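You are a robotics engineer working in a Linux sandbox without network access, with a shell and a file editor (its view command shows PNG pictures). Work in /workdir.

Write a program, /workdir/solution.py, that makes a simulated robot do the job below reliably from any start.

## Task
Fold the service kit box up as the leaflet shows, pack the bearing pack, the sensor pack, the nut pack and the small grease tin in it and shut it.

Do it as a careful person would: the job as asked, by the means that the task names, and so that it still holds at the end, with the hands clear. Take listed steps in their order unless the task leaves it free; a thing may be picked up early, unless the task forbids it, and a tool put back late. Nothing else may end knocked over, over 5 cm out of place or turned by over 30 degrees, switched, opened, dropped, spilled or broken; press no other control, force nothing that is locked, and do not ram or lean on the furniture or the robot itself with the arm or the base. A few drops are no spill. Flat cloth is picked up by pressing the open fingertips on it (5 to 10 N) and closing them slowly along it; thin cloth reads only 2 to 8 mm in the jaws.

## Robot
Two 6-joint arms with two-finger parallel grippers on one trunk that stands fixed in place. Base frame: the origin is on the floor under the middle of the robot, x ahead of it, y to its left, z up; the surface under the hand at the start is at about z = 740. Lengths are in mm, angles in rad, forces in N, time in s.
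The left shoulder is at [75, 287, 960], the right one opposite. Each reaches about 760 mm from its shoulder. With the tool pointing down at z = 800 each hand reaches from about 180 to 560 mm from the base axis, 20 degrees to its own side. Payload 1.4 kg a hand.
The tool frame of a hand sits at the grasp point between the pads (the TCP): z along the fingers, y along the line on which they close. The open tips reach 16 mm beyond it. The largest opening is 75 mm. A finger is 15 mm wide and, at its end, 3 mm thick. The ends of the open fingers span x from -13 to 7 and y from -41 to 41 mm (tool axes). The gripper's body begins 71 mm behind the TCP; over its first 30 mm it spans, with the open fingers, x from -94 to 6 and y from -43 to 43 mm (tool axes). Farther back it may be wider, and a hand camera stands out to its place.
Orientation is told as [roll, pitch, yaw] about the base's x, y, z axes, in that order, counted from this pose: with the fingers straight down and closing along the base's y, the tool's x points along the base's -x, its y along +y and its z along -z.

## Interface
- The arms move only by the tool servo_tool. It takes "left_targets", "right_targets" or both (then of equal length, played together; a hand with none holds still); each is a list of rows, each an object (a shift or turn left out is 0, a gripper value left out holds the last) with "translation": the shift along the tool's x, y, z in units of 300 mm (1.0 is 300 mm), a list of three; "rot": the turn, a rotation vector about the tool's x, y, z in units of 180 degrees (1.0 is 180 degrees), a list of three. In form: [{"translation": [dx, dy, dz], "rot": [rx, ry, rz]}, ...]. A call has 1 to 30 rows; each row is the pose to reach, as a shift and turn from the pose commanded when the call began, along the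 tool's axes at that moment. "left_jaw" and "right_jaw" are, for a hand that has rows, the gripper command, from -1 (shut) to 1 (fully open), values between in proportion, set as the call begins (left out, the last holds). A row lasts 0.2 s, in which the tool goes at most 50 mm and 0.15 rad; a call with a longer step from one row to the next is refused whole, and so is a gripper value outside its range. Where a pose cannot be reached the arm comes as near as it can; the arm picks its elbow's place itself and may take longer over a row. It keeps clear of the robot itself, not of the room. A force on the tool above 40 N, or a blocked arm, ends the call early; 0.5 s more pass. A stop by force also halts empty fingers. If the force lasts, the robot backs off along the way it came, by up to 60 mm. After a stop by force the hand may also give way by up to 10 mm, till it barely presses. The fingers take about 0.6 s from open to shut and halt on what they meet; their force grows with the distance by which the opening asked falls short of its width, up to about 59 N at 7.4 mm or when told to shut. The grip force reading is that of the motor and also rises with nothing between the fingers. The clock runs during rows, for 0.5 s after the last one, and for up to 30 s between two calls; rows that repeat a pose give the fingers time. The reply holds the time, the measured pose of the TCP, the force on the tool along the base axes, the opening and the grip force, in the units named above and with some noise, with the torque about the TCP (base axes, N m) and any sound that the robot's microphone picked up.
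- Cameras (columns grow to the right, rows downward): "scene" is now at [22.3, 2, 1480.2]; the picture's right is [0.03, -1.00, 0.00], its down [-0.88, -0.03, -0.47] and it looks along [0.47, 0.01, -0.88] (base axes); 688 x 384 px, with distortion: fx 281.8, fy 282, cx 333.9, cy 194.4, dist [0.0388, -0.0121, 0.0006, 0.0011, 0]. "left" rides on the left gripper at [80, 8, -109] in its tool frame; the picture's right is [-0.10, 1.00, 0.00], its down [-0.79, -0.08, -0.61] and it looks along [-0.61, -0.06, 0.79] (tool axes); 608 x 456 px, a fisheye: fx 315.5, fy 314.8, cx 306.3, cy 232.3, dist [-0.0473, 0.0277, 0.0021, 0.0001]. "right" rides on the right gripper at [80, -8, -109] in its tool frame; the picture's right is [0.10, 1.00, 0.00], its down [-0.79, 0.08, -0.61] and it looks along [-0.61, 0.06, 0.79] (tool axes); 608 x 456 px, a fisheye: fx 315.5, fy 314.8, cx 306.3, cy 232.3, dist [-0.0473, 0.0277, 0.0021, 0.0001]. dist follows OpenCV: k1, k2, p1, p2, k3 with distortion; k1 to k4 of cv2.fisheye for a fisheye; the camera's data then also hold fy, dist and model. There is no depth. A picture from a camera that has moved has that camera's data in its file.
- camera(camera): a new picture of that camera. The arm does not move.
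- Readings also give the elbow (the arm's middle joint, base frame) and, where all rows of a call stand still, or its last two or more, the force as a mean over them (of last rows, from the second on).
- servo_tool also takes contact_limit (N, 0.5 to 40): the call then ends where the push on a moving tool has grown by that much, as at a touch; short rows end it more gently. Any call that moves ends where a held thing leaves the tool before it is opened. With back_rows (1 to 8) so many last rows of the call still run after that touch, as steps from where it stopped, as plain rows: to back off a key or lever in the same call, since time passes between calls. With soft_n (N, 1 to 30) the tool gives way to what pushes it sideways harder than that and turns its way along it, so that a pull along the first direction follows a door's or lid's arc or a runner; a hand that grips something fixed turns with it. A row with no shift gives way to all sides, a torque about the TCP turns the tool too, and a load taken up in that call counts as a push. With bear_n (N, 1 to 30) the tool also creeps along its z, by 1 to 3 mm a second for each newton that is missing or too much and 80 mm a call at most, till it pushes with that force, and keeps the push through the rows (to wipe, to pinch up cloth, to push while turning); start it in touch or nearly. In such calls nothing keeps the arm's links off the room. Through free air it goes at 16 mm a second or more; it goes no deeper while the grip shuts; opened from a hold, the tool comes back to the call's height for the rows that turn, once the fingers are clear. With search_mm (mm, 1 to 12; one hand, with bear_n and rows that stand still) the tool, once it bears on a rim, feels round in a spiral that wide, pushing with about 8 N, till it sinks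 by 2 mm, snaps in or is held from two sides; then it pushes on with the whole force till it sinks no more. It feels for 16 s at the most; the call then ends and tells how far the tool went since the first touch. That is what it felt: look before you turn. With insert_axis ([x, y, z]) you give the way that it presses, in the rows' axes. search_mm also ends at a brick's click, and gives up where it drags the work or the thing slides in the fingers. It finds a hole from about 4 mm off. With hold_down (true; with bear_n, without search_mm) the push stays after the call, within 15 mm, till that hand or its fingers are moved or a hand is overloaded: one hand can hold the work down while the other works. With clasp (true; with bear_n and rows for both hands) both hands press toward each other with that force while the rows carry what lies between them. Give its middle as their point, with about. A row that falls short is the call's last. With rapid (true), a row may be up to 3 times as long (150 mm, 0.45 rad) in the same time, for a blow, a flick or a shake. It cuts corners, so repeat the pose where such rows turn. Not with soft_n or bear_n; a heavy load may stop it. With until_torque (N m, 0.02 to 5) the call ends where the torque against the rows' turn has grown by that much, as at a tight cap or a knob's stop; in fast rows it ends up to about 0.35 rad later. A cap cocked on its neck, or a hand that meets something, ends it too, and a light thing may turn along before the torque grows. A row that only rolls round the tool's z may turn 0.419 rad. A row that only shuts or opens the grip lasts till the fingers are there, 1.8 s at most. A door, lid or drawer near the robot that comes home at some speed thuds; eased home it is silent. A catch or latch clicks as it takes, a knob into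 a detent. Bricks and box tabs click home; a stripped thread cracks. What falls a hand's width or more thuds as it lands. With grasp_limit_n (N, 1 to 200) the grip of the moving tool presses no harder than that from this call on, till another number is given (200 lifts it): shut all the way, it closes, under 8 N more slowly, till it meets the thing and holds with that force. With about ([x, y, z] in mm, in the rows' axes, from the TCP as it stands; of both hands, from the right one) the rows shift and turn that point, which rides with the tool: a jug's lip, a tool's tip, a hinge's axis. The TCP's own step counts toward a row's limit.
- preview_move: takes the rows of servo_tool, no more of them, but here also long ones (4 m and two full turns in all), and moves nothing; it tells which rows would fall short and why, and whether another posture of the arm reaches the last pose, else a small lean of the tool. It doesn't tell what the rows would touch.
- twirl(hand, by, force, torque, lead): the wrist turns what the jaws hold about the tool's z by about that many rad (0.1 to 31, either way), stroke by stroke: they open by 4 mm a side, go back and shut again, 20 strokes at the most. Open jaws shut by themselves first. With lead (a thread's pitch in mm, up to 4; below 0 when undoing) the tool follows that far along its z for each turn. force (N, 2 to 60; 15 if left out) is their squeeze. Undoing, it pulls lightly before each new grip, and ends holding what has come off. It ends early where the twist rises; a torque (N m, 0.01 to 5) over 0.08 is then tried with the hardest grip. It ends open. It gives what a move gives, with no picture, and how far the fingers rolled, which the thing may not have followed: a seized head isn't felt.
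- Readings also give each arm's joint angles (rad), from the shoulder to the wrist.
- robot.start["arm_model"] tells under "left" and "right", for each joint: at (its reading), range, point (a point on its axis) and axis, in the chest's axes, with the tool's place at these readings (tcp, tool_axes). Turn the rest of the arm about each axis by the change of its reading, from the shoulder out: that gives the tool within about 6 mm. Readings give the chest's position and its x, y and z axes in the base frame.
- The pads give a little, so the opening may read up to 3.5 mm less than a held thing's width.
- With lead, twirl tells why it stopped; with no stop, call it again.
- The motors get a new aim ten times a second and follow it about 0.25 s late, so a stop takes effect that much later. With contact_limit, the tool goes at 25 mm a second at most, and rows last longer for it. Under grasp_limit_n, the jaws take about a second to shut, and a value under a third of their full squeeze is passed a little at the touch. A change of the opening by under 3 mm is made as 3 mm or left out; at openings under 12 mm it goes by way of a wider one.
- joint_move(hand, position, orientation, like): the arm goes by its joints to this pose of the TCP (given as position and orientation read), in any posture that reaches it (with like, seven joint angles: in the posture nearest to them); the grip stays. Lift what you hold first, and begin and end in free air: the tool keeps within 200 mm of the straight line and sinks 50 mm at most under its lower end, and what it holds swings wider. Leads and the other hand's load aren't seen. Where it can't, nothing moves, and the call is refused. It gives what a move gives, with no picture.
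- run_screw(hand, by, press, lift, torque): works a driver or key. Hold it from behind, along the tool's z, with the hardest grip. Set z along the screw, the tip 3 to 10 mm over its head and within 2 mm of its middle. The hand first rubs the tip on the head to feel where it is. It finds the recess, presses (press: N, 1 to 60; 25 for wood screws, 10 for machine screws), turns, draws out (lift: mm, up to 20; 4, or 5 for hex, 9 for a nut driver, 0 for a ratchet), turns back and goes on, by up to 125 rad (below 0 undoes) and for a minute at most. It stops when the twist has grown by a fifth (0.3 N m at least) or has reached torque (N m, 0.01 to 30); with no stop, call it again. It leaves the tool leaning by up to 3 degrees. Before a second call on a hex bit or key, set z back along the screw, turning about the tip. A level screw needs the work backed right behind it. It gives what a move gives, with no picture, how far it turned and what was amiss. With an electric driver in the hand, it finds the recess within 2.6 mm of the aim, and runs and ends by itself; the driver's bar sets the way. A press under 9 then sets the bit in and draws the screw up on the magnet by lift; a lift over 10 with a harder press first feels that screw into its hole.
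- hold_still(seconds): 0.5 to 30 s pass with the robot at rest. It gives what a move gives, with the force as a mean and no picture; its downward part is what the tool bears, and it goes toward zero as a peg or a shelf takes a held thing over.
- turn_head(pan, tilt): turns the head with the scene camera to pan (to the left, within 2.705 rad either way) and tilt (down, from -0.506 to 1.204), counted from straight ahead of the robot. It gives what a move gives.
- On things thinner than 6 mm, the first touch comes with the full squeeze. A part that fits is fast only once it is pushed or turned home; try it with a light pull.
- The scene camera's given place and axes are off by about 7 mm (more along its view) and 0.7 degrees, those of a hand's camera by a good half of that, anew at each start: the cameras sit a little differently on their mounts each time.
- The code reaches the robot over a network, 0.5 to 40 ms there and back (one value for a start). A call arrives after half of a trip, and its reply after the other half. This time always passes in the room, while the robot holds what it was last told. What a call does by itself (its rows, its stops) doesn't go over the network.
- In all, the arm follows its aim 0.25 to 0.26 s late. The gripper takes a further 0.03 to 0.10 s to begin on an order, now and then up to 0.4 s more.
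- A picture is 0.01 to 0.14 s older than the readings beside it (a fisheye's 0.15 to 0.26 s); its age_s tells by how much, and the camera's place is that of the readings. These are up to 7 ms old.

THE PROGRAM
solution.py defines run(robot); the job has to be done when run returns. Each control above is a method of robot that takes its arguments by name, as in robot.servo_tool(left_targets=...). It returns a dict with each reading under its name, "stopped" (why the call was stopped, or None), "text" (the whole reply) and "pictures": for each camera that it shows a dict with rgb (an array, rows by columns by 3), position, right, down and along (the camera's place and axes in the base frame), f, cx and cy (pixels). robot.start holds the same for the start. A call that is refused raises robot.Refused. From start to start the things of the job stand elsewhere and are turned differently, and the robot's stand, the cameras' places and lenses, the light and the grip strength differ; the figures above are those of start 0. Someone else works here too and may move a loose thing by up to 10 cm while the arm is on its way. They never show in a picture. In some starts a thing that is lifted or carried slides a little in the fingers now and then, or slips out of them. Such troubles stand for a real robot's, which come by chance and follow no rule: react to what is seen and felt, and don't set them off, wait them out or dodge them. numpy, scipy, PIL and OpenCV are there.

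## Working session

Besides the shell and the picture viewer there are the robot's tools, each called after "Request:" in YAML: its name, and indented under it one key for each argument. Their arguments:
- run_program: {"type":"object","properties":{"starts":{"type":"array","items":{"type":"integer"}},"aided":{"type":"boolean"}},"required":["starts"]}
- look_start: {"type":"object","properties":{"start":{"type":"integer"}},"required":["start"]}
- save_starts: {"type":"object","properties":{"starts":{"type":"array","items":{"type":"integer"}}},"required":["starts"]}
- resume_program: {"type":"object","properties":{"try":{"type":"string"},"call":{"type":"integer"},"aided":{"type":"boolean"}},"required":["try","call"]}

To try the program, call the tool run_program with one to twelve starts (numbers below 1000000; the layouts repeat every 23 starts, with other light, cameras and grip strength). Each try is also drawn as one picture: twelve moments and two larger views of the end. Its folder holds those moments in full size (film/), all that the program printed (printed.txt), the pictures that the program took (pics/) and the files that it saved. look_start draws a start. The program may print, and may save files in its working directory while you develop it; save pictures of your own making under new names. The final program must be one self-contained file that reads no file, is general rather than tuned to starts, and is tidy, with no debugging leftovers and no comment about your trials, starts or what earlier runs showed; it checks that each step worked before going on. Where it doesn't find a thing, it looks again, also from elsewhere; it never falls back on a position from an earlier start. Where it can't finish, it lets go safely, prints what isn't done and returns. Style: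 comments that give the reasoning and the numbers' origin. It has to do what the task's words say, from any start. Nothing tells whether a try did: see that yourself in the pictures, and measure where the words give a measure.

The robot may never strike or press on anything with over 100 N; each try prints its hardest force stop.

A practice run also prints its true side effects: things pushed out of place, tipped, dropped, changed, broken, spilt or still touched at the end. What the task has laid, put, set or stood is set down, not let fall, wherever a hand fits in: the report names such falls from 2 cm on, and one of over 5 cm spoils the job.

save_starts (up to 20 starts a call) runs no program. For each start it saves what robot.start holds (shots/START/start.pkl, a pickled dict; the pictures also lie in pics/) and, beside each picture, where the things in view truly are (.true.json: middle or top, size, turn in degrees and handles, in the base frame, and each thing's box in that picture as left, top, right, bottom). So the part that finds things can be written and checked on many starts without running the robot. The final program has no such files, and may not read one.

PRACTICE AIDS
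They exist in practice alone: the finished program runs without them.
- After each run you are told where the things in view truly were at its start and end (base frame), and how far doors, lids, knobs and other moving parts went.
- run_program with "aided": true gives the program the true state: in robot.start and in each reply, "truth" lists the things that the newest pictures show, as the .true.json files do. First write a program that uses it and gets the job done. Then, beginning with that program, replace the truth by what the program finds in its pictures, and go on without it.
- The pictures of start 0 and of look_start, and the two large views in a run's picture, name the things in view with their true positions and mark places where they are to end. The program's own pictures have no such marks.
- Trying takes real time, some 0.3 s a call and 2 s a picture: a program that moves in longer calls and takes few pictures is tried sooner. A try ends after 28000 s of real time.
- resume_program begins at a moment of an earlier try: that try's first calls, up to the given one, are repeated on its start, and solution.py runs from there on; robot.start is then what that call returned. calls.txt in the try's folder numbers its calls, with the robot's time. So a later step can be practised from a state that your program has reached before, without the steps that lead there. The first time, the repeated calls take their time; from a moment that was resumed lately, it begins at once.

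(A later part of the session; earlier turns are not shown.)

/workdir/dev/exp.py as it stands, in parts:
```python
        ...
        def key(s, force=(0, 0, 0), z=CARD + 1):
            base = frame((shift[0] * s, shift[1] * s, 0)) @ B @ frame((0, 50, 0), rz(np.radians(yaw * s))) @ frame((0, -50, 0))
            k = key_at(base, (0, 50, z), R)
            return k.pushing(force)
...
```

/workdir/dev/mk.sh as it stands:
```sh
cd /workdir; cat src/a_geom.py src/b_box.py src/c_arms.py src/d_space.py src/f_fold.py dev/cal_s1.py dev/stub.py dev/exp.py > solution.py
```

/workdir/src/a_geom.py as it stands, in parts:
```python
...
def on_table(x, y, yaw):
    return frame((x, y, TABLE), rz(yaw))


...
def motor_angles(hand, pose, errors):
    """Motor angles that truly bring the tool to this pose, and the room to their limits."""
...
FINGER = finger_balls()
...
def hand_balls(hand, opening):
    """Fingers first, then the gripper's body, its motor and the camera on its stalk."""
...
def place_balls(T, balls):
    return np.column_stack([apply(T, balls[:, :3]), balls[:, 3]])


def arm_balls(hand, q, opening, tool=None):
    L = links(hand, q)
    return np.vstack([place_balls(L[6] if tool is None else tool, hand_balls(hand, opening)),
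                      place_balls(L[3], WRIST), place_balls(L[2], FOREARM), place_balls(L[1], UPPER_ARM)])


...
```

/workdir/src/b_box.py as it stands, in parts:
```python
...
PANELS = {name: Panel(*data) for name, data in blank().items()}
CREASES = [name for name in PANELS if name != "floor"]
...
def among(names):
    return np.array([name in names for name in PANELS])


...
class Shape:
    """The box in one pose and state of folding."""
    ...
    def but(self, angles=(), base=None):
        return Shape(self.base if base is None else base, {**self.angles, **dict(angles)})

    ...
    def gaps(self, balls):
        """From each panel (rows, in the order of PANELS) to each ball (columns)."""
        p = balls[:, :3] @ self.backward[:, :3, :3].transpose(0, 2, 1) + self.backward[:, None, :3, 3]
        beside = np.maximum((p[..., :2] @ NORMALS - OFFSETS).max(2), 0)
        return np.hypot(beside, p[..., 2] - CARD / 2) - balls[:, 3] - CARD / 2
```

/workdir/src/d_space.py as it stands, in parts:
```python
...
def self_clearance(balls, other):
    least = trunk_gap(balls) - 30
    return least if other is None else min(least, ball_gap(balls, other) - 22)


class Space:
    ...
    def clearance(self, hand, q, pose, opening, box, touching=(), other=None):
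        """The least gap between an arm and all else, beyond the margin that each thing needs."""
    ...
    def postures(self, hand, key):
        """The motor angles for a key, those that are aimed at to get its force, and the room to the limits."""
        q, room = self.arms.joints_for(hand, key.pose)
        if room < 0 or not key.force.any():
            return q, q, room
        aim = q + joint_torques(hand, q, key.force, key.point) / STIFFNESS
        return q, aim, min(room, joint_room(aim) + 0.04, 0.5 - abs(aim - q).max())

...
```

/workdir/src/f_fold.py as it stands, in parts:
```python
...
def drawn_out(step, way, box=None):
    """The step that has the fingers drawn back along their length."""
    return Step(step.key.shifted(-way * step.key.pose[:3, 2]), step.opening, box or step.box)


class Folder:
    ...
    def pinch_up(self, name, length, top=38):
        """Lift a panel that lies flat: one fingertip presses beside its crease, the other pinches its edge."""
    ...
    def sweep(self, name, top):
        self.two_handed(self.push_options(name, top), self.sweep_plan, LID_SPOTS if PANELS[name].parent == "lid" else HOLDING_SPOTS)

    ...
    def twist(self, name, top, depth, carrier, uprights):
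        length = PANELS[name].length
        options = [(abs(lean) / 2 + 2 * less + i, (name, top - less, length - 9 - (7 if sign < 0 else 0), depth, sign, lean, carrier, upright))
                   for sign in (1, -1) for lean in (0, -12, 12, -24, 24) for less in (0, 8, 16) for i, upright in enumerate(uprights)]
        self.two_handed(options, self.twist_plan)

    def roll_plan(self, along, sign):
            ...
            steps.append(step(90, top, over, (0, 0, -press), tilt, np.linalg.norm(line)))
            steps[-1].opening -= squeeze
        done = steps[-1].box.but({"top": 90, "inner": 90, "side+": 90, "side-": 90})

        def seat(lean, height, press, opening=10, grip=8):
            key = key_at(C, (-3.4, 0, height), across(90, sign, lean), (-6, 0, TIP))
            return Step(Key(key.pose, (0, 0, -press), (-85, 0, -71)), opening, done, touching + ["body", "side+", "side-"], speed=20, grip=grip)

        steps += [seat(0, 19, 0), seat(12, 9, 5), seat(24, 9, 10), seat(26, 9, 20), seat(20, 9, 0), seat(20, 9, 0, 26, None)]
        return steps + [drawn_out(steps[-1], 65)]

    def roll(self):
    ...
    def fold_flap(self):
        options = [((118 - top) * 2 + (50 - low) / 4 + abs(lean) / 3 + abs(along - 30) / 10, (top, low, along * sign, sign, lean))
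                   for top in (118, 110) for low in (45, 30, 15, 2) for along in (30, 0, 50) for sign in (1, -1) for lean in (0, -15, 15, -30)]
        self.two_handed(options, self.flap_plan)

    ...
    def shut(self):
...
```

```bash
cd /workdir/dev; cat > map.py <<'E'
"""Plan-only feasibility of each folding step over box poses."""
import sys,time,json,numpy as np,io,contextlib
src=''.join(open('/workdir/src/'+n).read() for n in('a_geom.py','b_box.py','c_arms.py','d_space.py','f_fold.py'))
VERBOSE=[];exec(src)
ERR=np.array([0,0,0,0,0,0,0,.13,.1,1.25,1.1,0,0,0,0,0,0,0.])
class E:
    def errors(s,h): return ERR
    def other_gaps(s,b): return np.full(len(b),999.)
    def look(s): 
        if s.after: s.box=s.box.but(s.after)
    def note(s,*a): pass
class A:
    clicks=99
    def joints_for(s,h,p): return motor_angles(h,p,ERR)
    def move(s,*a,**k): return True
    def settle(s,*a): pass
class S(Space):
    def travel(s,*a): pass
    def perform(s,*a): return True
    def choose(s,hand,options,plan,other=None):
        r=Space.choose(s,hand,options,plan,other)
        if r: s.log.append((plan.__name__,hand,r[2]))
        return r
class F(Folder):
    def make_room(s,*a): pass
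    def back_off(s,*a): pass
ears={}
OPS=[('ps-',lambda f:f.pinch_up('side-',51.4),{}),('ps+',lambda f:f.pinch_up('side+',51.4),{'side-':20}),
('ss-',lambda f:f.sweep('side-',130),{'side+':20}),('ss+',lambda f:f.sweep('side+',130),{'side-':80}),
('b-',lambda f:f.twist('back ear-',150,4,'side-',(90,80,100)),{'side+':80}),('b+',lambda f:f.twist('back ear+',150,4,'side+',(90,80,100)),{'back ear-':85}),
('f-',lambda f:f.twist('front ear-',150,4,'side-',(90,80,100)),{'back ear+':85}),('f+',lambda f:f.twist('front ear+',150,4,'side+',(90,80,100)),{'front ear-':85}),
('pt',lambda f:f.pinch_up('top',55.2),{'front ear+':85}),('sf',lambda f:f.sweep('front',90),{'inner':23,'top':3}),
('roll',lambda f:f.roll(),{'front':42,'inner':27}),
('pw-',lambda f:f.pinch_up('wing-',43),{'front':90,'top':80,'inner':100,'side-':90,'side+':90,'front ear-':90,'front ear+':90}),('pw+',lambda f:f.pinch_up('wing+',43),{'wing-':20}),
('sw-',lambda f:f.sweep('wing-',152),{'wing+':20}),('sw+',lambda f:f.sweep('wing+',152),{'wing-':95}),
('pf',lambda f:f.pinch_up('flap',43),{'wing+':95}),('sb',lambda f:f.sweep('back',90),{'flap':21}),('ff',lambda f:f.fold_flap(),{'back':33,'lid':13}),
('shut',lambda f:f.shut(),{'back':24,'lid':12,'flap':67})]
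def test(p,only=None):
    e=E();a=A();s=S(a,e);f=F(a,e,s);ang=dict.fromkeys(CREASES,0.);o=[];t=time.time()
    for n,op,st in OPS:
        ang.update(st)
        if only and n not in only: continue
        e.box=Shape(on_table(p[0],p[1],np.radians(p[2])),ang);s.log=[];e.after={'back':90,'lid':58} if n=='shut' else None
        try:
            with contextlib.redirect_stdout(io.StringIO()): op(f)
            if n[0]=='p': m=max(s.log,key=lambda l:l[2]);o.append(f'{m[1][0]}{m[2]:.0f}')
            elif n=='shut': o.append('/'.join(f'{l[2]:.0f}' for l in s.log))
            else:
                h=s.log[-1];w=[l for l in s.log if l[1]!=h[1] and l[0]!='hold_plan'][-1];o.append(f'{w[1][0]}{w[2]:.0f}/{h[2]:.0f}')
        except (Trouble,TypeError) as x: o.append('--' if 'room' not in str(x) else '~~')
    return f'{str(p):16}'+''.join(f'{x:>8}' for x in o)+f' {time.time()-t:.0f}s'
if __name__=='__main__':
    from multiprocessing import Pool
    from functools import partial
    P=eval(sys.argv[1]);only=sys.argv[2].split(',') if len(sys.argv)>2 else None
    print(' '*16+''.join(f'{o[0]:>8}' for o in OPS if not only or o[0] in only))
    with Pool(2) as pool:
        for r in pool.imap(partial(test,only=only),P): print(r,flush=True)
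E
export OMP_NUM_THREADS=1 OPENBLAS_NUM_THREADS=1; time python3 map.py "[(390,68,0),(450,68,0),(450,20,0),(450,130,0)]"
```

```text
                     ps-     ps+     ss-     ss+      b-      b+      f-      f+      pt      sf    roll     pw-     pw+     sw-     sw+      pf      sb      ff    shut
(390, 68, 0)          l8     l21   l0/38  l18/42  l30/38  l24/38  l32/15  r19/38      l4  r37/42      ~~     l16     l32      ~~  l22/23     l38  l37/33  l32/3735/39/33 82s
(450, 68, 0)         l10    l-35  l34/42  l-5/44  l30/38  l24/38  l32/15  r-6/42    r-11  r37/42      ~~     l18     l28      ~~  l11/18     l37  l36/33  l31/3634/39/33 52s
(450, 20, 0)          l7    l-44  l34/42  l-6/44  l21/38  l22/38  l22/15  r22/38      r3  r37/42      ~~     l20     l27  l35/14  l11/18     l39  l37/33  l31/3634/39/33 41s
(450, 130, 0)        l15    l-32  l34/42   l4/42  l32/42  l24/38  l32/14      ~~      l9  r37/42      ~~     l18     l28      ~~      ~~     l35  l34/33  l34/2733/39/33 75s
real	2m36.992s
user	3m59.035s
sys	0m2.409s
```

```bash
cd /workdir/dev; grep -h "holder\|pinch" ../runs/04[0-9]_start1/printed.txt ../runs/038_start1/printed.txt ../runs/039_start1/printed.txt | cut -c1-200 | tail -30; cat > m2.py <<'E'
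from map import *
import map
def why(space, hand, steps, other=None):
    o = []
    for st in steps:
        q, aim, room = space.postures(hand, st.key)
        if room < -0.1: o.append(f"{room * 100:.0f}"); continue
        b = arm_balls(hand, q, st.opening); tool = hand_balls(hand, st.opening); b[:len(tool)] = place_balls(st.key.pose, tool)
        g = st.box.gaps(b); n = 2 * len(FINGER); g[among(st.touching), :n] = 99; g[:, :n] += 6
        c = space.clearance(hand, q, st.key.pose, st.opening, st.box, st.touching, other)
        i, j = np.unravel_index(g.argmin(), g.shape)
        o.append(f"{room * 100:.0f}/{c:.0f}" + ("" if c >= 0 else f"({list(PANELS)[i]},{j - n})" if abs(g.min() - 8 - c) < .1 else "(self)" if abs(self_clearance(b, other) - c) < 3 else "(?)"))
    return " ".join(o)
_c=S.choose
def loud(self,hand,options,plan,other=None):
    r=_c(self,hand,options,plan,other)
    f=lambda a:[x if np.isscalar(x) or isinstance(x,tuple) else x[:, [0, 2]].T.round(1).tolist() for x in a if np.isscalar(x) or isinstance(x,(tuple,np.ndarray))]
    if r: print('OK',hand,plan.__name__,f(r[1]),round(r[2]),why(self,hand,r[0],other) if N else '',file=sys.stderr)
    else:
        print('NO',hand,plan.__name__,file=sys.stderr)
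        ranked = []
        for cost, a in sorted(options, key=lambda o: o[0])[:60]:
            st = plan(*a); ranked.append((-min(min(self.postures(hand, s.key)[2] for s in st), .05), cost, len(ranked), a, st))
        for _, c, _, a, st in sorted(ranked)[:N]: print("   ",f(a), why(self, hand, st, other),file=sys.stderr)
    return r
S.choose=loud;N=int(sys.argv[3])
print(test(eval(sys.argv[1]),sys.argv[2].split(',')))
E
export OMP_NUM_THREADS=1 OPENBLAS_NUM_THREADS=1; python3 m2.py "(390,68,0)" roll,sw- 0
```

```text
holder left (0, 35) [ 0.2 -0.4 -0.9] [-0.8 -0.7  0.1] worker [ 0.  0. -1.] [-1.  0.  0.] 31.36865890984417
holder left (0, 35) [ 0.2 -0.4 -0.9] [-0.8 -0.7  0.1] worker [-0.  -0.1 -1. ] [-1.  0.  0.] 32.440635738286915
    hand, steps = f.with_holder(options, f.roll_plan)
  File "solution.py", line 768, in with_holder
holder left (0, 102) [ 0.2 -0.4 -0.9] [-0.7  0.6 -0.5] worker [-0.  -0.1 -1. ] [-1.  0.  0.] 20.728851660670543
holder left (0, 102) [ 0.2 -0.4 -0.9] [-0.7  0.6 -0.5] worker [-0.  -0.1 -1. ] [-1.  0.  0.] 20.728851660670543
holder left (0, 102) [ 0.2 -0.4 -0.9] [-1.  -0.1 -0.2] worker [-0.  -0.1 -1. ] [-1.  0.  0.] 32.44063573828694
holder left (0, 102) [ 0.2 -0.4 -0.9] 42 worker [40, -1] 10
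pinch left ['wing-', '43', '0', '-1', '0', '38']
pinch left ['wing-', '43', '0', '-1', '0', '38']
pinch left ['wing-', '43', '0', '-1', '0', '38']
holder right (40, 160) [ 0.   0.7 -0.7] 8 worker ['wing-', 152, 0, [0.0, 0.0, -1.0]] 17
pinch left ['wing+', '43', '0', '1', '0', '38']
holder right (-40, 160) [ 0.2  0.4 -0.9] 27 worker ['wing+', 152, np.float64(40.150000000000006), [0.0, 0.0, -1.0]] 17
pinch left ['flap', '43', '0', '1', '0', '38']
holder right (-40, 160) [ 0.2  0.4 -0.9] 36 worker ['flap', 155, 0, [-0.1, -0.2, -1.0]] 28
holder right (-40, 160) [ 0.2  0.4 -0.9] 27 worker ['wing+', 152, np.float64(40.150000000000006), [0.0, 0.0, -1.0]] 17
pinch left ['flap', '43', '52.0', '1', '0', '38']
holder right (-40, 160) [ 0.2  0.4 -0.9] 36 worker ['flap', 143, 0, [-0.1, -0.2, -1.0]] 37
holder right (50, 35) [ 0.2  0.4 -0.9] 36 worker [36, 30, 1, 0] 34
holder right (0, 35) [ 0.2  0.4 -0.9] 33 worker ['back', 88, 0, [0.1, -0.2, -1.0]] 37
holder right (0, -102) [ 0.2  0.4 -0.9] [-1.   0.1 -0.2] worker [ 0.1 -0.2 -1. ] [-1.  -0.  -0.1] 12.007658306681506
holder right (0, -158) [ 0.2  0.4 -0.9] [-0.8  0.7  0.1] worker [-0. -0. -1.] [-1. -0.  0.] 29.775094997714326
holder right (0, -102) [ 0.2  0.4 -0.9] [-0.8  0.7  0.1] worker [ 0.2 -0.  -1. ] [-1.   0.1 -0.2] 22.43783591055734
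holder right (50, -158) [ 0.   0.7 -0.7] [-0.8 -0.4 -0.4] worker [ 0.2 -0.  -1. ] [-1.   0.1 -0.2] 28.236570629546634
holder left (50, 102) [-0.  -0.5 -0.9] [-1.  0.  0.] worker [ 0.  0. -1.] [-1.  -0.1 -0. ] 10.503744024257543
pinch ['top', '55.2', '0', '-1', '-15', '38']
pinch ['top', '55.2', '0', '-1', '-15', '38']
holder left (0, 102) [ 0.2 -0.4 -0.9] [-0.7  0.6 -0.5] worker [ 0.1  0.2 -1. ] [-0.7  0.7  0.1] 28.522398658795282
holder left (0, 102) [ 0.2 -0.4 -0.9] [-0.7  0.6 -0.5] worker [ 0.  0. -1.] [-1.  0.  0.] 28.133923724629277
(390, 68, 0)          ~~      ~~ 40sNO left roll_plan
NO right roll_plan
OK left sweep_plan ['wing-', 152, np.float64(40.150000000000006), [[0.0, 1.0, 0.0], [0.0, 0.0, -1.0]]] 12 
NO right sweep_plan
NO right hold_plan
OK left sweep_plan ['wing-', 152, np.float64(40.150000000000006), [[0.0, -1.0, 0.2], [-0.1, -0.2, -1.0]]] 9 
NO right hold_plan
OK left sweep_plan ['wing-', 152, np.float64(40.150000000000006), [[-0.0, 1.0, -0.2], [-0.1, -0.2, -1.0]]] 8 
NO right hold_plan
OK left sweep_plan ['wing-', 152, 0, [[-0.0, 1.0, -0.2], [-0.1, -0.2, -1.0]]] 7 
NO right hold_plan
OK left sweep_plan ['wing-', 152, 0, [[-0.0, -1.0, -0.2], [-0.1, 0.2, -1.0]]] 7 
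NO right hold_plan
OK left sweep_plan ['wing-', 152, 0, [[0.0, -1.0, 0.2], [-0.1, -0.2, -1.0]]] 7 
NO right hold_plan
OK left sweep_plan ['wing-', 152, 0, [[0.0, 1.0, 0.2], [-0.1, 0.2, -1.0]]] 7 
NO right hold_plan
OK left sweep_plan ['wing-', 152, np.float64(40.150000000000006), [[0.0, 0.9, -0.5], [-0.0, -0.5, -0.9]]] 7 
NO right hold_plan
OK left sweep_plan ['wing-', 152, np.float64(-40.150000000000006), [[-0.0, -1.0, -0.2], [-0.1, 0.2, -1.0]]] 6 
```

```bash
cd /workdir/dev; export OMP_NUM_THREADS=1 OPENBLAS_NUM_THREADS=1; python3 m2.py "(390,68,0)" roll 2 2>&1 | cut -c1-600; head -3 ../runs/047_start1/printed.txt | cut -c1-250; head -3 ../runs/048_start1/printed.txt | cut -c1-250
```

```text
NO left roll_plan
    [30, 1] -170 -142 -133 -108 -76 -64 -56 -51 -49 -14 -23 -32 -34 -32 -27 -24 -24 -25 -25 -21
    [50, -1] -173 -145 -137 -111 -80 -68 -60 -55 -53 -12 29/21 44/21 44/17 69/16 45/6 11/6 3/6 23/6 23/6 -9/19
NO right roll_plan
    [50, -1] 92/36 93/8 94/33 48/36 48/37 49/35 47/33 46/25 35/21 33/20 39/21 44/21 44/17 71/16 47/6 14/6 8/6 26/6 26/6 -3/19
    [40, -1] 92/36 93/8 94/39 48/46 48/46 49/44 47/37 46/25 35/21 33/20 39/21 44/21 44/17 69/16 44/6 8/6 0/6 22/6 22/6 -12
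(390, 68, 0)          ~~ 0s
look 441s 394,69,-1,0| fe-=87 fe+=84 be-=88 be+=87 f=42 i=27
holder left (0, 102) [ 0.2 -0.4 -0.9] 42 worker [40, -1] 10
heard click, click
look 684s 394,69,-1,0| s-=89 s+=89 fe+=90 be-=88 be+=87 w-=92 w+=20
holder right (-40, 160) [ 0.2  0.4 -0.9] 27 worker ['wing+', 152, np.float64(40.150000000000006), [0.0, 0.0, -1.0]] 17
[[-0.7  0.7  0. ]
```

```bash
cd /workdir; for r in 043 044 045 046 047; do echo == $r; tail -n 14 runs/${r}_start1/printed.txt | cut -c1-190; done
```

```text
== 043
look 441s 394,69,-1,0| fe-=87 fe+=84 be-=88 be+=87 f=42 i=27
[ 50.  -76.6   1.5]
Traceback (most recent call last):
  File "solution.py", line 956, in run
    hand, steps = f.with_holder(options, f.roll_plan)
                  ~~~~~~~~~~~~~^^^^^^^^^^^^^^^^^^^^^^
  File "solution.py", line 768, in with_holder
    raise Trouble("the two hands find no room to work together")
<run_path>.Trouble: the two hands find no room to work together
== 044
  File "<frozen runpy>", line 203, in _run_module_as_main
  File "<frozen runpy>", line 88, in _run_code
  File "solution.py", line 963, in run
    arms.move(25, jaws={hand: max(steps[i].opening - (0, 4, 7, 8, 10)[i - 8], 0)}, grip=200, rest=5, **{hand: keys[i]})
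    ~~~~~~~~~^^^^^^^^^^^^^^^^^^^^^^^^^^^^^^^^^^^^^^^^^^^^^^^^^^^^^^^^^^^^^^^^^^^^^^^^^^^^^^^^^^^^^^^^^^^^^^^^^^^^^^^^^^
  File "solution.py", line 445, in move
    return self.play_rows(rows, jaws, grip, rest)
           ~~~~~~~~~~~~~~^^^^^^^^^^^^^^^^^^^^^^^^
  File "solution.py", line 483, in play_rows
    print("STOP", self.reply["stopped"], [self.reply[k] for k in self.reply if "reach" in k]); raise Trouble("stop")  # DEV
                                                                                               ^^^^^^^^^^^^^^^^^^^^^
<run_path>.Trouble: stop
== 045
look 441s 394,69,-1,0| fe-=87 fe+=84 be-=88 be+=87 f=42 i=27
[ 50.  -76.6   1.5]
holder left (0, 102) [ 0.2 -0.4 -0.9] [-0.7  0.6 -0.5] worker [-0.  -0.1 -1. ] [-1.  0.  0.] 20.728851660670543
STOP stopped in row 4 (right hand): the held thing left the tool; the commanded pose is now the measured one []
squeezed 467s 394,69,-1,0| s+=87 fe-=90 fe+=90 be-=88 be+=87 f=91 t=54 i=125 | r [ 44.1 -64.5  29.6] want [ 40.  -67.5  21. ] rot [ 0.4 -0.9 -0.3] F [-1.2 -1.6 14.8] w 9.0 59.9
-45 [[-0.77, -0.61, 0.2], [-0.49, 0.36, -0.79], [0.41, -0.71, -0.57]] 23.070970981109802
touch 477s 394,69,-1,0| s-=88 s+=88 fe-=90 fe+=90 be-=88 be+=87 f=91 t=57 i=122 | l [-12.1 -81.6 111.7] want [-45.  -70.5  58. ] rot [-6.1 -9.3  0.1] F [-0.9  0.2  0.5] w 0.0 27.4
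F15 g200 [] 60.3 479s 394,69,-1,0| s-=88 s+=88 fe-=90 fe+=90 be-=88 be+=87 f=91 t=58 i=122 | l [-28.4 -57.2  44.7] want [-45.  -70.5  58. ] rot [ 5.8 -1.5  3.7] F [0.1 1.  0.2] w 0.0 27.2
F25 g200 [] 59.7 481s 394,69,-1,0| s-=88 s+=88 fe-=90 fe+=90 be-=72 be+=87 f=91 t=58 i=122 | l [-38.4 -37.4  11.1] want [-45.  -70.5  58. ] rot [14.   1.   5.3] F [2.2 0.6 3.7] w 0.0 27.3
F34 g200 [] 59.2 482s 394,69,-1,0| s-=88 s+=88 fe-=90 fe+=90 be-=70 be+=87 f=91 t=58 i=122 | l [-40.7 -33.5   4.8] want [-45.  -70.5  58. ] rot [15.7  1.8  5.6] F [ 0.8  1.4 13.1] w 0.0 27.6
F34 g30 [] 31.4 486s 394,69,-1,0| s-=88 s+=88 fe-=90 fe+=90 be-=70 be+=87 f=90 t=59 i=121 | l [-40.7 -33.5   4.8] want [-45.  -70.5  58. ] rot [15.7  1.8  5.6] F [ 0.4  0.5 12.7] w 0.0 27.8
F34 g15 [] 18.7 489s 394,69,-1,0| s-=88 s+=88 fe-=90 fe+=90 be-=70 be+=87 f=90 t=60 i=120 | l [-40.7 -33.5   4.8] want [-45.  -70.5  58. ] rot [15.7  1.8  5.6] F [ 1.1 -0.1 11.7] w 0.0 27.2
F38 g8 [] 9.5 492s 394,69,-1,0| s-=88 s+=88 fe-=90 fe+=90 be-=70 be+=87 f=90 t=60 i=119 | l [-42.  -32.8   3.2] want [-45.  -70.5  58. ] rot [16.   2.1  5.4] F [-0.4  1.3 17.4] w 0.0 27.4
== 046
  File "<frozen runpy>", line 203, in _run_module_as_main
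  File "<frozen runpy>", line 88, in _run_code
  File "solution.py", line 990, in run
    arms.move(20, rest=4, **{hand: k(lean, 10, F)}); eyes.note(f"{lean} {F} {odd(arms.reply)}", hand)
    ~~~~~~~~~^^^^^^^^^^^^^^^^^^^^^^^^^^^^^^^^^^^^^^
  File "solution.py", line 458, in move
    return self.play_rows(rows, jaws, grip, rest)
           ~~~~~~~~~~~~~~^^^^^^^^^^^^^^^^^^^^^^^^
  File "solution.py", line 500, in play_rows
    raise Trouble("stop")  # DEV
    ^^^^^^^^^^^^^^^^^^^^^
<run_path>.Trouble: stop
== 047
held 635s 395,69,-2,0| s-=89 s+=89 fe-=90 fe+=90 be-=88 be+=87 f=90 t=79 i=100 w-=155 | l [-62.3 201.6  15.7] want [-61.1 199.   18.1] rot [0.9 0.1 0.3] F [-2.2 -0.5  4. ] w 0.0 0.0
look 640s 395,69,-2,0| s-=89 s+=89 fe-=90 fe+=90 be-=88 be+=87 f=90 t=79 i=100 w-=92
pinch left ['wing+', '43', '0', '1', '0', '38']
held 680s 395,69,-2,0| s-=89 s+=89 fe-=90 fe+=90 be-=88 be+=87 f=90 t=79 i=100 w-=92 w+=41 | l [ 72.7 197.7  -7.4] want [ 82.  199.    1.5] rot [-0.5  2.   0. ] F [ 3.3 -0.6 21.2] w 40.3 6.4
look 684s 394,69,-1,0| s-=89 s+=89 fe-=90 fe+=90 be-=88 be+=87 f=90 t=79 i=100 w-=92 w+=20
holder right (-40, 160) [ 0.2  0.4 -0.9] 27 worker ['wing+', 152, np.float64(40.150000000000006), [0.0, 0.0, -1.0]] 17
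held 733s 394,69,-1,0| s-=89 s+=89 fe-=90 fe+=90 be-=88 be+=87 f=90 t=79 i=100 w-=92 w+=9 | l [ 29.4 237.8   4.7] want [ 61.6 239.2  19.2] rot [-0.   6.5  0.9] F [0.9 0.1 0. ] w 0.6 0.0
look 738s 393,68,-1,0| s-=89 s+=89 fe-=90 fe+=90 be-=88 be+=87 f=90 t=79 i=100 w-=92 w+=9
pinch left ['flap', '43', '0', '1', '0', '38']
held 772s 393,69,-1,0| s-=89 s+=89 fe-=90 fe+=90 be-=88 be+=87 f=90 t=79 i=100 fl=43 w-=92 w+=9 | l [ -5.3 265.6  -0.4] want [  0.  265.4   1.5] rot [-0.1  0.6  0.9] F [-0.1  1.8 25. ] w 41.
look 777s 393,67,-1,0| s-=89 s+=89 fe-=90 fe+=90 be-=88 be+=87 f=90 t=79 i=100 fl=21 w-=92 w+=9
holder right (-40, 160) [ 0.2  0.4 -0.9] 36 worker ['flap', 155, 0, [-0.1, -0.2, -1.0]] 28
held 815s 393,67,-1,0| s-=89 s+=89 fe-=90 fe+=90 be-=88 be+=87 f=90 t=79 i=100 fl=169 w-=92 w+=9 | l [ -6.3 239.7   9.5] want [  0.  243.4  16.8] rot [-0.6  1.2  0.2] F [-0.2  1.1  2.7] w 0.
look 820s 393,67,-1,0| s-=89 s+=89 fe-=90 fe+=90 be-=88 be+=87 f=90 t=79 i=100 fl=101 w-=92 w+=9
```

```bash
cd /workdir; head -n 22 runs/046_start1/printed.txt | cut -c1-220; echo; head -n 14 runs/047_start1/printed.txt | cut -c1-220; ls runs/047_start1 runs/047_start1/film
```

```text
look 441s 394,69,-1,0| fe-=87 fe+=84 be-=88 be+=87 f=42 i=27
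holder left (0, 102) [ 0.2 -0.4 -0.9] [-1.  -0.1 -0.2] worker [-0.  -0.1 -1. ] [-1.  0.  0.] 32.44063573828694
STOP stopped in row 5 (right hand): the held thing left the tool; the commanded pose is now the measured one []
squeezed 469s 393,71,-1,0| s-=87 fe-=90 fe+=90 be-=88 be+=87 f=91 t=51 i=124 | r [-40.2 -64.   30.1] want [-40.  -67.5  21. ] rot [ 0.2  0.  -0.5] F [-1.3 -1.  16.7] w 10.1 39.4
low 474s 393,71,-1,0| s-=88 fe-=90 fe+=90 be-=88 be+=87 f=90 t=58 i=120 | r [ 55.7 -70.8  88.7] want [ 50.4 -73.2  78.7] rot [ 0.9 -1.  -0.2] F [1.6 0.9 8.2] w 9.8 5.6
17 6 [] 476s 393,70,-1,0| s-=88 fe-=90 fe+=90 be-=88 be+=87 f=90 t=59 i=120 | r [ 59.  -71.7  70.3] want [ 56.  -73.2  70.1] rot [ 0.3 -0.5 -0.3] F [0.9 0.5 6.7] w 9.6 4.2
21 8 [] 478s 394,69,-1,1| s-=88 fe-=90 fe+=90 be-=88 be+=87 f=90 t=61 i=119 | r [ 62.5 -73.1  63.9] want [ 59.9 -73.2  62.9] rot [-1.3 -1.7 -0.6] F [-3.6 -0.3  9.5] w 9.3 5.1
25 10 [] 480s 395,68,0,4| s-=88 fe-=90 fe+=90 be-=88 be+=87 f=90 t=63 i=117 | r [ 68.5 -72.9  64.2] want [ 63.4 -73.2  55.5] rot [-1.9 -3.4 -0.3] F [-3.6 -1.4 13.7] w 9.3 5.4
26 18 [] 481s 395,68,0,4| s-=88 fe-=90 fe+=90 be-=88 be+=87 f=90 t=68 i=112 | r [ 68.1 -72.8  61.1] want [ 64.1 -73.2  53.6] rot [-2.  -3.8  0.1] F [-3.3  0.4 20.2] w 9.3 5.5
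27 26 [('heard', 'click, click')] 483s 395,68,0,4| s-=89 fe-=90 fe+=90 be-=88 be+=87 f=90 t=80 i=100 | r [ 68.  -73.   53.3] want [ 64.9 -73.2  51.7] rot [-2.6 -3.3  0.7] F [-3.9  0.4 27.8] w 9.3 5.7
27 32 [] 485s 396,68,0,4| s-=89 fe-=90 fe+=90 be-=88 be+=87 f=90 t=84 i=96 | r [ 67.7 -73.   50.8] want [ 64.9 -73.2  51.7] rot [-2.1 -3.   0.9] F [-0.8  0.9 31.3] w 9.4 6.0
27 38 [] 486s 396,67,0,3| s-=89 fe-=90 fe+=90 be-=88 be+=87 f=90 t=91 i=90 | r [ 66.6 -72.9  48. ] want [ 64.9 -73.2  51.7] rot [-2.1 -2.9  1.1] F [-4.2  1.5 36.8] w 9.4 6.1
STOP stopped in row 3 (right hand): the force on the tool passed its limit at 44 N (the readings are from after the stop); the commanded pose is now the measured one []
Traceback (most recent call last):
  File "solution.py", line 990, in run
    arms.move(20, rest=4, **{hand: k(lean, 10, F)}); eyes.note(f"{lean} {F} {odd(arms.reply)}", hand)
    ~~~~~~~~~^^^^^^^^^^^^^^^^^^^^^^^^^^^^^^^^^^^^^^
  File "solution.py", line 458, in move

look 441s 394,69,-1,0| fe-=87 fe+=84 be-=88 be+=87 f=42 i=27
holder left (0, 102) [ 0.2 -0.4 -0.9] 42 worker [40, -1] 10
heard click, click
seat 25 476s 394,69,-1,0| s-=89 fe-=90 fe+=90 be-=88 be+=87 f=90 t=81 i=100 | r [ 68.8 -72.1  56.2] want [ 69.1 -73.2  54.1] rot [-1.3 -0.9 -0. ] F [-0.8  0.8 27.2] w 9.4 5.7
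look 484s 394,69,-1,0| s-=89 fe-=90 fe+=90 be-=88 be+=87 f=90 t=79 i=100
pinch left ['wing-', '43', '0', '-1', '0', '38']
held 513s 393,69,-1,0| s-=89 fe-=90 fe+=90 be-=88 be+=87 f=90 t=79 i=100 | l [-67.2 199.6 -12.4] want [-82.  199.    1.5] rot [-0.4 -4.  -1. ] F [ 0.5 -1.4 23.2] w 0.0 9.9
look 517s 394,68,-2,0| s-=89 fe-=90 fe+=90 be-=88 be+=87 f=90 t=79 i=100
pinch left ['wing-', '43', '0', '-1', '0', '38']
held 546s 394,68,-2,0| s-=89 fe-=90 fe+=90 be-=88 be+=87 f=90 t=79 i=100 | l [-68.8 201.  -12.8] want [-82.  199.    1.5] rot [-0.1 -3.3 -1.3] F [ 0.2  0.  22.2] w 0.0 38.0
look 551s 394,68,-2,0| s-=89 fe-=90 fe+=90 be-=88 be+=87 f=90 t=79 i=100 w-=2
pinch left ['wing-', '43', '0', '-1', '0', '38']
held 580s 395,68,-2,0| s-=89 fe-=90 fe+=90 be-=88 be+=87 f=90 t=79 i=100 w-=43 | l [-82.4 201.6  -1.1] want [-82.  199.    1.5] rot [ 0.9  0.1 -0.4] F [-0.4  0.8 26.6] w 39.4 11.8
look 584s 395,68,-2,0| s-=89 fe-=90 fe+=90 be-=88 be+=87 f=90 t=79 i=100 w-=22
runs/047_start1:
calls.txt
film
film.png
pics
printed.txt
solution.py

runs/047_start1/film:
00_441s.png
01_441s.png
02_484s.png
03_513s.png
04_546s.png
05_580s.png
06_617s.png
07_680s.png
08_722s.png
09_738s.png
10_818s.png
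11_820s.png
```

```bash
cd /workdir; python3 - <<'E'
s=open('src/f_fold.py').read()
s=s.replace("""seat(20, 9, 0), seat(20, 9, 0, 26, None)]
        return steps + [drawn_out(steps[-1], 65)]""","""seat(20, 9, 0), seat(20, 9, 0, 26, None)]
        return steps + [seat(0, 75, 0, 26, None)]""")
open('src/f_fold.py','w').write(s)
E
cd dev; export OMP_NUM_THREADS=1 OPENBLAS_NUM_THREADS=1; (python3 map.py "[(460,y,a) for a in (-20,0,20,-40,40) for y in (-60,0,60,120,180,240)]" > map460.txt; python3 map.py "[(410,y,a) for a in (-20,0,20) for y in (0,60,120,180)]" > map410.txt) 2>&1 &
sleep 1; cat rig.py fit0.py fit3.py tips.py
```

```text
import pickle
np.set_printoptions(precision=1,suppress=True,linewidth=170)
MOUNT={'left':frame((79.8,8.1,-109.1),Rot.from_matrix([[-.0977,-.7872,-.6089],[.9952,-.0774,-.0595],[0,-.6118,.791]]).as_matrix()),
       'right':frame((80.1,-7.4,-108.6),Rot.from_matrix([[.0975,-.7871,-.6091],[.9952,.0768,.06],[0,-.612,.7908]]).as_matrix())}
def small(x): return frame(x[:3],rotation(np.asarray(x[3:6])/200))
def gravity(hand,q):
    L=links(hand,q);t=np.zeros(6);mom=np.zeros(3);tot=0
    for j,c,m,ax in((5,(70,0,0),.9,L[5][:3,0]*SIGN[hand]),(4,(0,0,0),0,-L[4][:3,2]*SIGN[hand]),(3,(40,0,0),.5,L[3][:3,1]),(2,(120,0,50),1.,L[2][:3,1]),(1,(0,0,130),1.2,L[1][:3,1])):
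        mom=mom+m*apply(L[j],c);tot+=m;a=mom-tot*L[j][:3,3]
        t[j]=9.81e-3*(ax[1]*a[0]-ax[0]*a[1])
    return t
def true_pose(hand,q,x):
    S=frame((60,-300*SIGN[hand],960))
    return S@small(x[12:18])@inverse(S)@fk(hand,q+(x[:6]+gravity(hand,q)*x[6:12])/100)
FRICTION=np.array([.004,.009,.008,.006,.004,.006])
STIFF=np.array([80,80,80,10,10,10.])
def jacobian(hand,q,point):
    L=links(hand,q);s=SIGN[hand];A=np.array([s*L[0][:3,2],L[1][:3,1],L[2][:3,1],L[3][:3,1],-s*L[4][:3,2],s*L[5][:3,0]]);p=apply(L[6],point)
    return np.cross(A,[p-T[:3,3] for T in L[:6]]).T,A.T
def pose_of(r,h): return frame(r[h+'_position'],Rot.from_euler('xyz',r[h+'_orientation']).as_matrix()@DOWN)
class Rig:
    def __init__(s,robot,cal):
        s.robot=robot;s.cal=cal;s.r=robot.start;s.cmd={h:pose_of(s.r,h) for h in HANDS};s.truth={};s.note(s.r);s.log=[]
        s.aim={h:s.pose(h) for h in HANDS};s.push={h:np.zeros(6) for h in HANDS};s.klog=[]
    def note(s,r):
        if 'left_position' in r: s.r=r
        for t in r.get('truth',[]): s.truth[t['name'].replace('service kit box ','')]=t
    def q(s,h): return ik(h,pose_of(s.r,h))[0]
    def pose(s,h): return true_pose(h,s.q(h),s.cal[h])
    def joints_for(s,h,T):
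        W=T
        for i in range(4):
            q,m=ik(h,W);W=W@inverse(true_pose(h,q,s.cal[h]))@T
        return ik(h,W)
    def move(s,speed=100,hold=1,jaws={},joint=False,force={},point={},torque={},**kw):
        paths={h:kw.pop(h) for h in HANDS if h in kw}
        paths={h:[s.aim[h]]+(list(p) if isinstance(p,list) else [p]) for h,p in paths.items()}
        n=max(len(p) for p in paths.values());Q={h:[] for h in paths}
        for h,p in paths.items():
            p+= [p[-1]]*(n-len(p))
            m=min(s.joints_for(h,T)[1] for T in p[1:])
            if m<0.02: print('MARGIN',h,m,s.joints_for(h,p[-1])[0].round(2).tolist())
        for i in range(n-1):
            k=1
            for h,p in paths.items():
                a,b=p[i],p[i+1];ang=np.linalg.norm(rotvec(a[:3,:3].T@b[:3,:3]))
                if joint: ang=max(ang,abs(s.joints_for(h,a)[0]-s.joints_for(h,b)[0]).sum()*.8)
                k=max(k,int(np.ceil(max(np.linalg.norm(a[:3,3]-b[:3,3])/(speed*.2),ang/min(.12,speed*.002)))))
            for h,p in paths.items():
                qa,qb=s.joints_for(h,p[i])[0],s.joints_for(h,p[i+1])[0]
                Q[h]+=[qa+(qb-qa)*(j+1)/k if joint else s.joints_for(h,blend(p[i],p[i+1],(j+1)/k))[0] for j in range(k)]
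        P={}
        for h in paths:
            prev=s.joints_for(h,s.aim[h])[0];f=np.clip(ik(h,s.cmd[h])[0]-prev-s.push[h],-FRICTION,FRICTION);P[h]=[]
            F=np.array(force.get(h,(0,0,0)),float);p0=s.push[h]
            for i,q in enumerate(Q[h]+[Q[h][-1]]*max(hold,4 if len(Q[h])<3 else 0)):
                Fi=F if F.ndim==1 else np.array([np.interp(i+1,np.linspace(0,len(Q[h]),len(F)),F[:,k]) for k in range(3)])
                Jv,Jw=jacobian(h,q,point.get(h,(0,0,16)));want=(Jv.T@Fi/1000+Jw.T@np.array(torque.get(h,(0,0,0)),float))/STIFF;e=want-s.push[h];s.push[h]=s.push[h]+e*min(1,.03/(abs(e).max()+1e-9))
                f=np.clip(f+(q-prev)*3,-FRICTION,FRICTION);prev=q;P[h].append(fk(h,q+f+s.push[h]))
            s.aim[h]=paths[h][-1]
        for h in P:
            if np.linalg.norm((s.cmd[h]-P[h][0])[:3,3])>48: print('BIG first row',np.linalg.norm((s.cmd[h]-P[h][0])[:3,3]))
        W={h:jaws.get(h,s.r[h+'_opening']) for h in HANDS};G=[]
        for i in range(0,len(P[h]),2):
            A={k:arm_balls(k,ik(k,P[k][i] if k in P else s.cmd[k])[0],W[k]) for k in HANDS};G.append((gap(*A.values()),min(plate_gap(A[k]) for k in P)))
        G=np.min(G,0)
        if G[0]<8 or G[1]<15: print('GAP arms,plate',G)
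        for h,w in jaws.items(): kw[h+'_jaw']=w/37.5-1
        for i in range(0,len(P[h]),30):
            for h in P:
                I=inverse(s.cmd[h]);kw[h+'_targets']=[dict(translation=list((I@p)[:3,3]/300),rot=list(rotvec((I@p)[:3,:3])/np.pi)) for p in P[h][i:i+30]]
                s.cmd[h]=P[h][i:i+30][-1]
            r=s.robot.servo_tool(**kw);s.note(r)
            for h in P: s.klog.append((h,ik(h,s.cmd[h])[0],s.q(h),r[h+'_contact_force'],r[h+'_torque']))
            odd=[f'{k}: {r[k]}' for k in r if 'reach' in k]
            if r['stopped'] or odd:
                print('STOP',r['stopped'],odd)
                for h in P: s.cmd[h]=pose_of(r,h);s.aim[h]=s.pose(h)
                if odd: raise RuntimeError('short')
                break
        return r
    def cam(s,c):
        r=s.robot.camera(camera=c);s.note(r);s.log.append((c,s.r,r['pictures'][c],dict(s.truth)));return r['pictures'][c]
    def box(s):
        t=s.truth['service kit box'];return frame((*t['centre'][:2],740),rz(np.radians(t['yaw'])))
    def show(s,tag,B,hands=HANDS):
        t=s.truth['service kit box'];o=f"{tag} t={s.r['time_s']} box {t['centre']} {t['yaw']} {t['tilt']} | "+' '.join(f"{''.join(w[0] for w in k.split())}={v['now']:.0f}" for k,v in s.truth.items() if abs(v.get('now',0))>.4)
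        for h in hands:
            T=inverse(B)@s.pose(h);o+=f" | {h[0]} tip {apply(T,(0,0,16))} lag {B[:3,:3].T@(s.aim[h]-s.pose(h))[:3,3]} F {B[:3,:3].T@s.r[h+'_contact_force']} w {s.r[h+'_opening']}"
        print(o)
def at(B,p,z,x,off=(0,0,16)):
    R=tool_axes(z,x);return B@frame(np.asarray(p,float)-R@off,R)
from util import *
from kin import *
from scipy.optimize import least_squares,minimize
from scipy.ndimage import map_coordinates
HALF=[(0,-183),(35,-183),(35,-185),(70,-185),(70,-183),(88,-183),(88,-134),(90,-131),(134,-131),(142,-112),(142.5,-73),(142.5,73),(142,112),(134,130),(94,130),(87,131),(87,133),(101,139),(115,155),(126,180),(126,250),(87,265),(87,270.4),(82,270.4),(72,314),(0,314)]
def outline(H,step=4):
    P=np.array(list(H)+[(-x,y) for x,y in H[::-1][1:-1]],float);pts=[];N=[]
    for a,b in zip(P,np.roll(P,-1,0)):
        L=np.linalg.norm(b-a)
        if L<8: continue
        n=int(L/step);t=(b-a)/L
        for s in np.linspace(3,L-3,n): pts.append(a+t*s);N.append([t[1],-t[0]])
    return np.array(pts),np.array(N)
def cardness(rgb):
    f=cv2.GaussianBlur(rgb.astype(np.float32),(0,0),0.7)
    c=np.clip((f[...,0]-f[...,1]*0.9)/(f[...,0]+f[...,1]+1)*8,-1,1)
    dark=cv2.dilate((f.max(2)<85).astype(np.uint8),np.ones((5,5)))>0
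    return c,dark
def samp(im,uv,o=1): return map_coordinates(im,[uv[...,1],uv[...,0]],order=o,cval=0)
def delta(x,c): return frame(c+x[:3])@frame(R=rotation(x[3:]/200))@frame(-c)
def fit(p,T,B,piv,H=HALF):
    c,dark=cardness(p['rgb']);c=c*~dark
    P,N=outline(H)
    W=lambda Q,z:apply(B,np.c_[Q,z+0*Q[:,0]])
    x=np.zeros(6)
    for sg in(12,5,2):
        cb=cv2.GaussianBlur(c,(0,0),sg);I=W(P-N*sg*1.2,2);O=W(P+N*sg*1.2,2)
        f=lambda x:-(samp(cb,proj(p,delta(x,piv)@T,I))-samp(cb,proj(p,delta(x,piv)@T,O))).mean()+2e-4*(x[:3]**2).sum()+2e-5*(x[3:]**2).sum()
        x=minimize(f,x,method='Powell',options=dict(xtol=0.05,ftol=1e-4)).x
    f3=cv2.GaussianBlur(p['rgb'].astype(np.float32),(0,0),0.6);g=f3[...,0]-f3[...,1]
    for it in range(4):
        C=delta(x,piv)@T;cam=apply(inverse(B),C[:3,3])
        z=np.where(((cam[:2]-P)*N).sum(1)>0,0,3.)
        X=W(P,z);uv=proj(p,C,X);t=proj(p,C,W(P+N[:,::-1]*[1,-1]*.1,z))-uv;n=t[:,::-1]*[1,-1];n/=np.linalg.norm(n,axis=1)[:,None]
        n*=np.sign(((proj(p,C,W(P+N*.1,z))-uv)*n).sum(1))[:,None]
        s=np.arange(-6,6.01,0.25);U=uv[:,None]+s[None,:,None]*n[:,None]
        G=-np.gradient(samp(g,U,3),axis=1)*4;k=G.argmax(1)
        ok=(G.max(1)>12)&(samp(dark*1.,U).max(1)==0)&(U.min((1,2))>2)&(U[...,0].max(1)<605)&(U[...,1].max(1)<453)&(k>0)&(k<48)
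        tg=uv+s[k][:,None]*n
        r=least_squares(lambda x:((proj(p,delta(x,piv)@T,X[ok])-tg[ok])*n[ok]).sum(1),x,loss='cauchy',f_scale=0.7);x=r.x
    return delta(x,piv)@T,x,np.median(np.abs(r.fun)),ok,tg,z
if __name__=='__main__':
    tp=json.load(open('../truth_pose.json'));B=boxT(*tp[1])
    log=pickle.load(open('../runs/006_start1/log.pkl','rb'));out=[];tv=[]
    for h,Tc,r in log[1:]:
        p=r['pictures'][h];T=pose(p);piv=np.array(r[h+'_position'])
        C,x,e,ok,tg,z=fit(p,T,B,piv)
        print(h,x[:3].round(1),np.degrees(x[3:]/200).round(1),round(e,2),ok.sum())
        out.append((h,r,C,e,ok.sum()))
        im=topview(p,C,B,s=3).astype(float);im[im.max(2)<80]=np.nan;tv.append(im.astype(np.float16)) if e<0.8 and len(tv)<14 else 0
    pickle.dump(out,open('cal1.pkl','wb'))
    m=np.nan_to_num(np.nanmedian(np.array(tv).astype(np.float32),0)).astype(np.uint8).copy()
    Q=np.array(list(HALF)+[(-x,y) for x,y in HALF[::-1]],float)
    cv2.polylines(m,[np.int32(np.c_[350-Q[:,1],170-Q[:,0]]*3)],True,(255,0,255),1)
    Image.fromarray(m).save('../pics/m1.png')
exec(open('kin.py').read());exec(open('rig.py').read())
from scipy.optimize import least_squares
out=pickle.load(open('cal1.pkl','rb'));cal={}
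for hand,m in(('left',[4.79,-1.39,0,-.22,-.44,-.9]),('right',[5.25,1.2,-1.9,.1,.65,-1.09])):
    D=[(ik(h,pose_of(r,h))[0],C) for h,r,C,e,n in out if h==hand]
    def res(x):
        R=[]
        for q,C in D:
            F=true_pose(hand,q,x);G=C@inverse(MOUNT[hand]@small(m+x[18:24]));R.append(np.r_[(F-G)[:3,3],rotvec(F[:3,:3]@G[:3,:3].T)*200])
        return np.r_[np.ravel(R),x*np.r_[[.2]*6,[.5]*6,[.1]*6,[2]*6]]
    r=least_squares(res,np.zeros(24));print(r.fun[:-24].reshape(-1,6).std(0),r.x);cal[hand]=r.x[:18].round(3).tolist()
open('cal_s1.py','w').write('CAL={h:np.array(v) for h,v in %r.items()}\n'%cal)
from util import *
from kin import *
from scipy.optimize import least_squares
from scipy.ndimage import map_coordinates
def samp(im,uv,o=1): return map_coordinates(im,[uv[...,1],uv[...,0]],order=o,mode='nearest')
ZK=np.array([16,0,-15,-30,-45.])
def model(par,g=37.5):
    t=par[:5];xs=par[5:9];P=[];Tn=[]
    for sg in(-1,1):
        poly=[(6,g+t[i],ZK[i]) for i in range(4,-1,-1)]+[(6,g,16)]+[(xs[i],g,ZK[i]) for i in range(4)]
        poly=np.array(poly)*[1,sg,1]
        for k,(a,b) in enumerate(zip(poly[:-1],poly[1:])):
            for s in (np.linspace(.1,.9,5) if k!=4 else [.4,.45,.5,.55,.6]): P.append(a+s*(b-a));Tn.append(unit(b-a)*sg)
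    return np.array(P),np.array(Tn)
def mount(x): return frame(x[:3],rotation(x[3:]/200))
par=np.array([2.3,5.5,9,15,22,-6,-16,-27,-38.])
D=[]
for s in range(26):
  d=pickle.load(open(f'../shots/{s}/start.pkl','rb'))
  for h in HANDS:
    p=d['pictures'][h];W=frame(d[h+'_position'],Rot.from_euler('xyz',d[h+'_orientation']).as_matrix()@DOWN)
    D.append(dict(p=p,M=inverse(W)@pose(p),g=cv2.GaussianBlur(p['rgb'].max(2).astype(np.float32),(0,0),.7),x=np.zeros(6),h=h))
def geo(d,par):
    P,Tn=model(par);C=d['M']@mount(d['x']);uv=proj(d['p'],C,P);t=proj(d['p'],C,P+Tn*.1)-uv;t/=np.linalg.norm(t,axis=1)[:,None]
    return uv,np.c_[-t[:,1],t[:,0]]
for d in D:
    uv,n=geo(d,par);g=np.log(d['g']+10);best=-1e9
    sh=np.stack(np.meshgrid(np.arange(-24,25,2),np.arange(-24,25,2)),-1).reshape(-1,1,2)
    for k in(.95,1,1.05):
        u=(uv-uv.mean(0))*k+uv.mean(0);sc=(samp(g,u+sh+3*n)-samp(g,u+sh-3*n)).mean(1)
        if sc.max()>best: best=sc.max();tg=u+sh[sc.argmax()]
    d['x']=least_squares(lambda x:np.r_[(proj(d['p'],d['M']@mount(x),model(par)[0])-tg).ravel()/5,x/[3,3,3,1,1,1]],np.zeros(6)).x
for it in range(8):
    A=[];b=[]
    for d in D:
        uv,n=geo(d,par);s=np.arange(-5,5.01,.1);G=np.gradient(samp(d['g'],uv[:,None]+s[None,:,None]*n[:,None],3),axis=1);tg=uv+s[G.argmax(1)][:,None]*n
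        f=lambda x,par:np.r_[((proj(d['p'],d['M']@mount(x),model(par)[0])-tg)*n).sum(1),x/[3,3,3,1,1,1]*1.0]
        r=least_squares(f,d['x'],args=(par,),loss='soft_l1',f_scale=.7);d['x']=r.x;r0=f(r.x,par);w=1/np.sqrt(1+(r0/.7)**2);d['e']=np.median(abs(r0))
        Jx=np.stack([(f(r.x+e*1e-3,par)-r0)/1e-3 for e in np.eye(6)],1)*w[:,None];Jp=np.stack([(f(r.x,par+e*1e-3)-r0)/1e-3 for e in np.eye(9)],1)*w[:,None]
        A.append(Jp-Jx@np.linalg.lstsq(Jx,Jp,rcond=None)[0]);b.append(r0*w)
    par-=np.linalg.lstsq(np.vstack(A),np.concatenate(b),rcond=None)[0]
    print(par,np.median([d['e'] for d in D]),max(d['e'] for d in D))
for h in HANDS:
    X=np.array([d['x'] for d in D if d['h']==h]);print(h,X.mean(0),X.std(0));np.set_printoptions(precision=4);print(np.mean([d['M'] for d in D if d['h']==h],0))
print(D[2]['x'],D[3]['x'])
```

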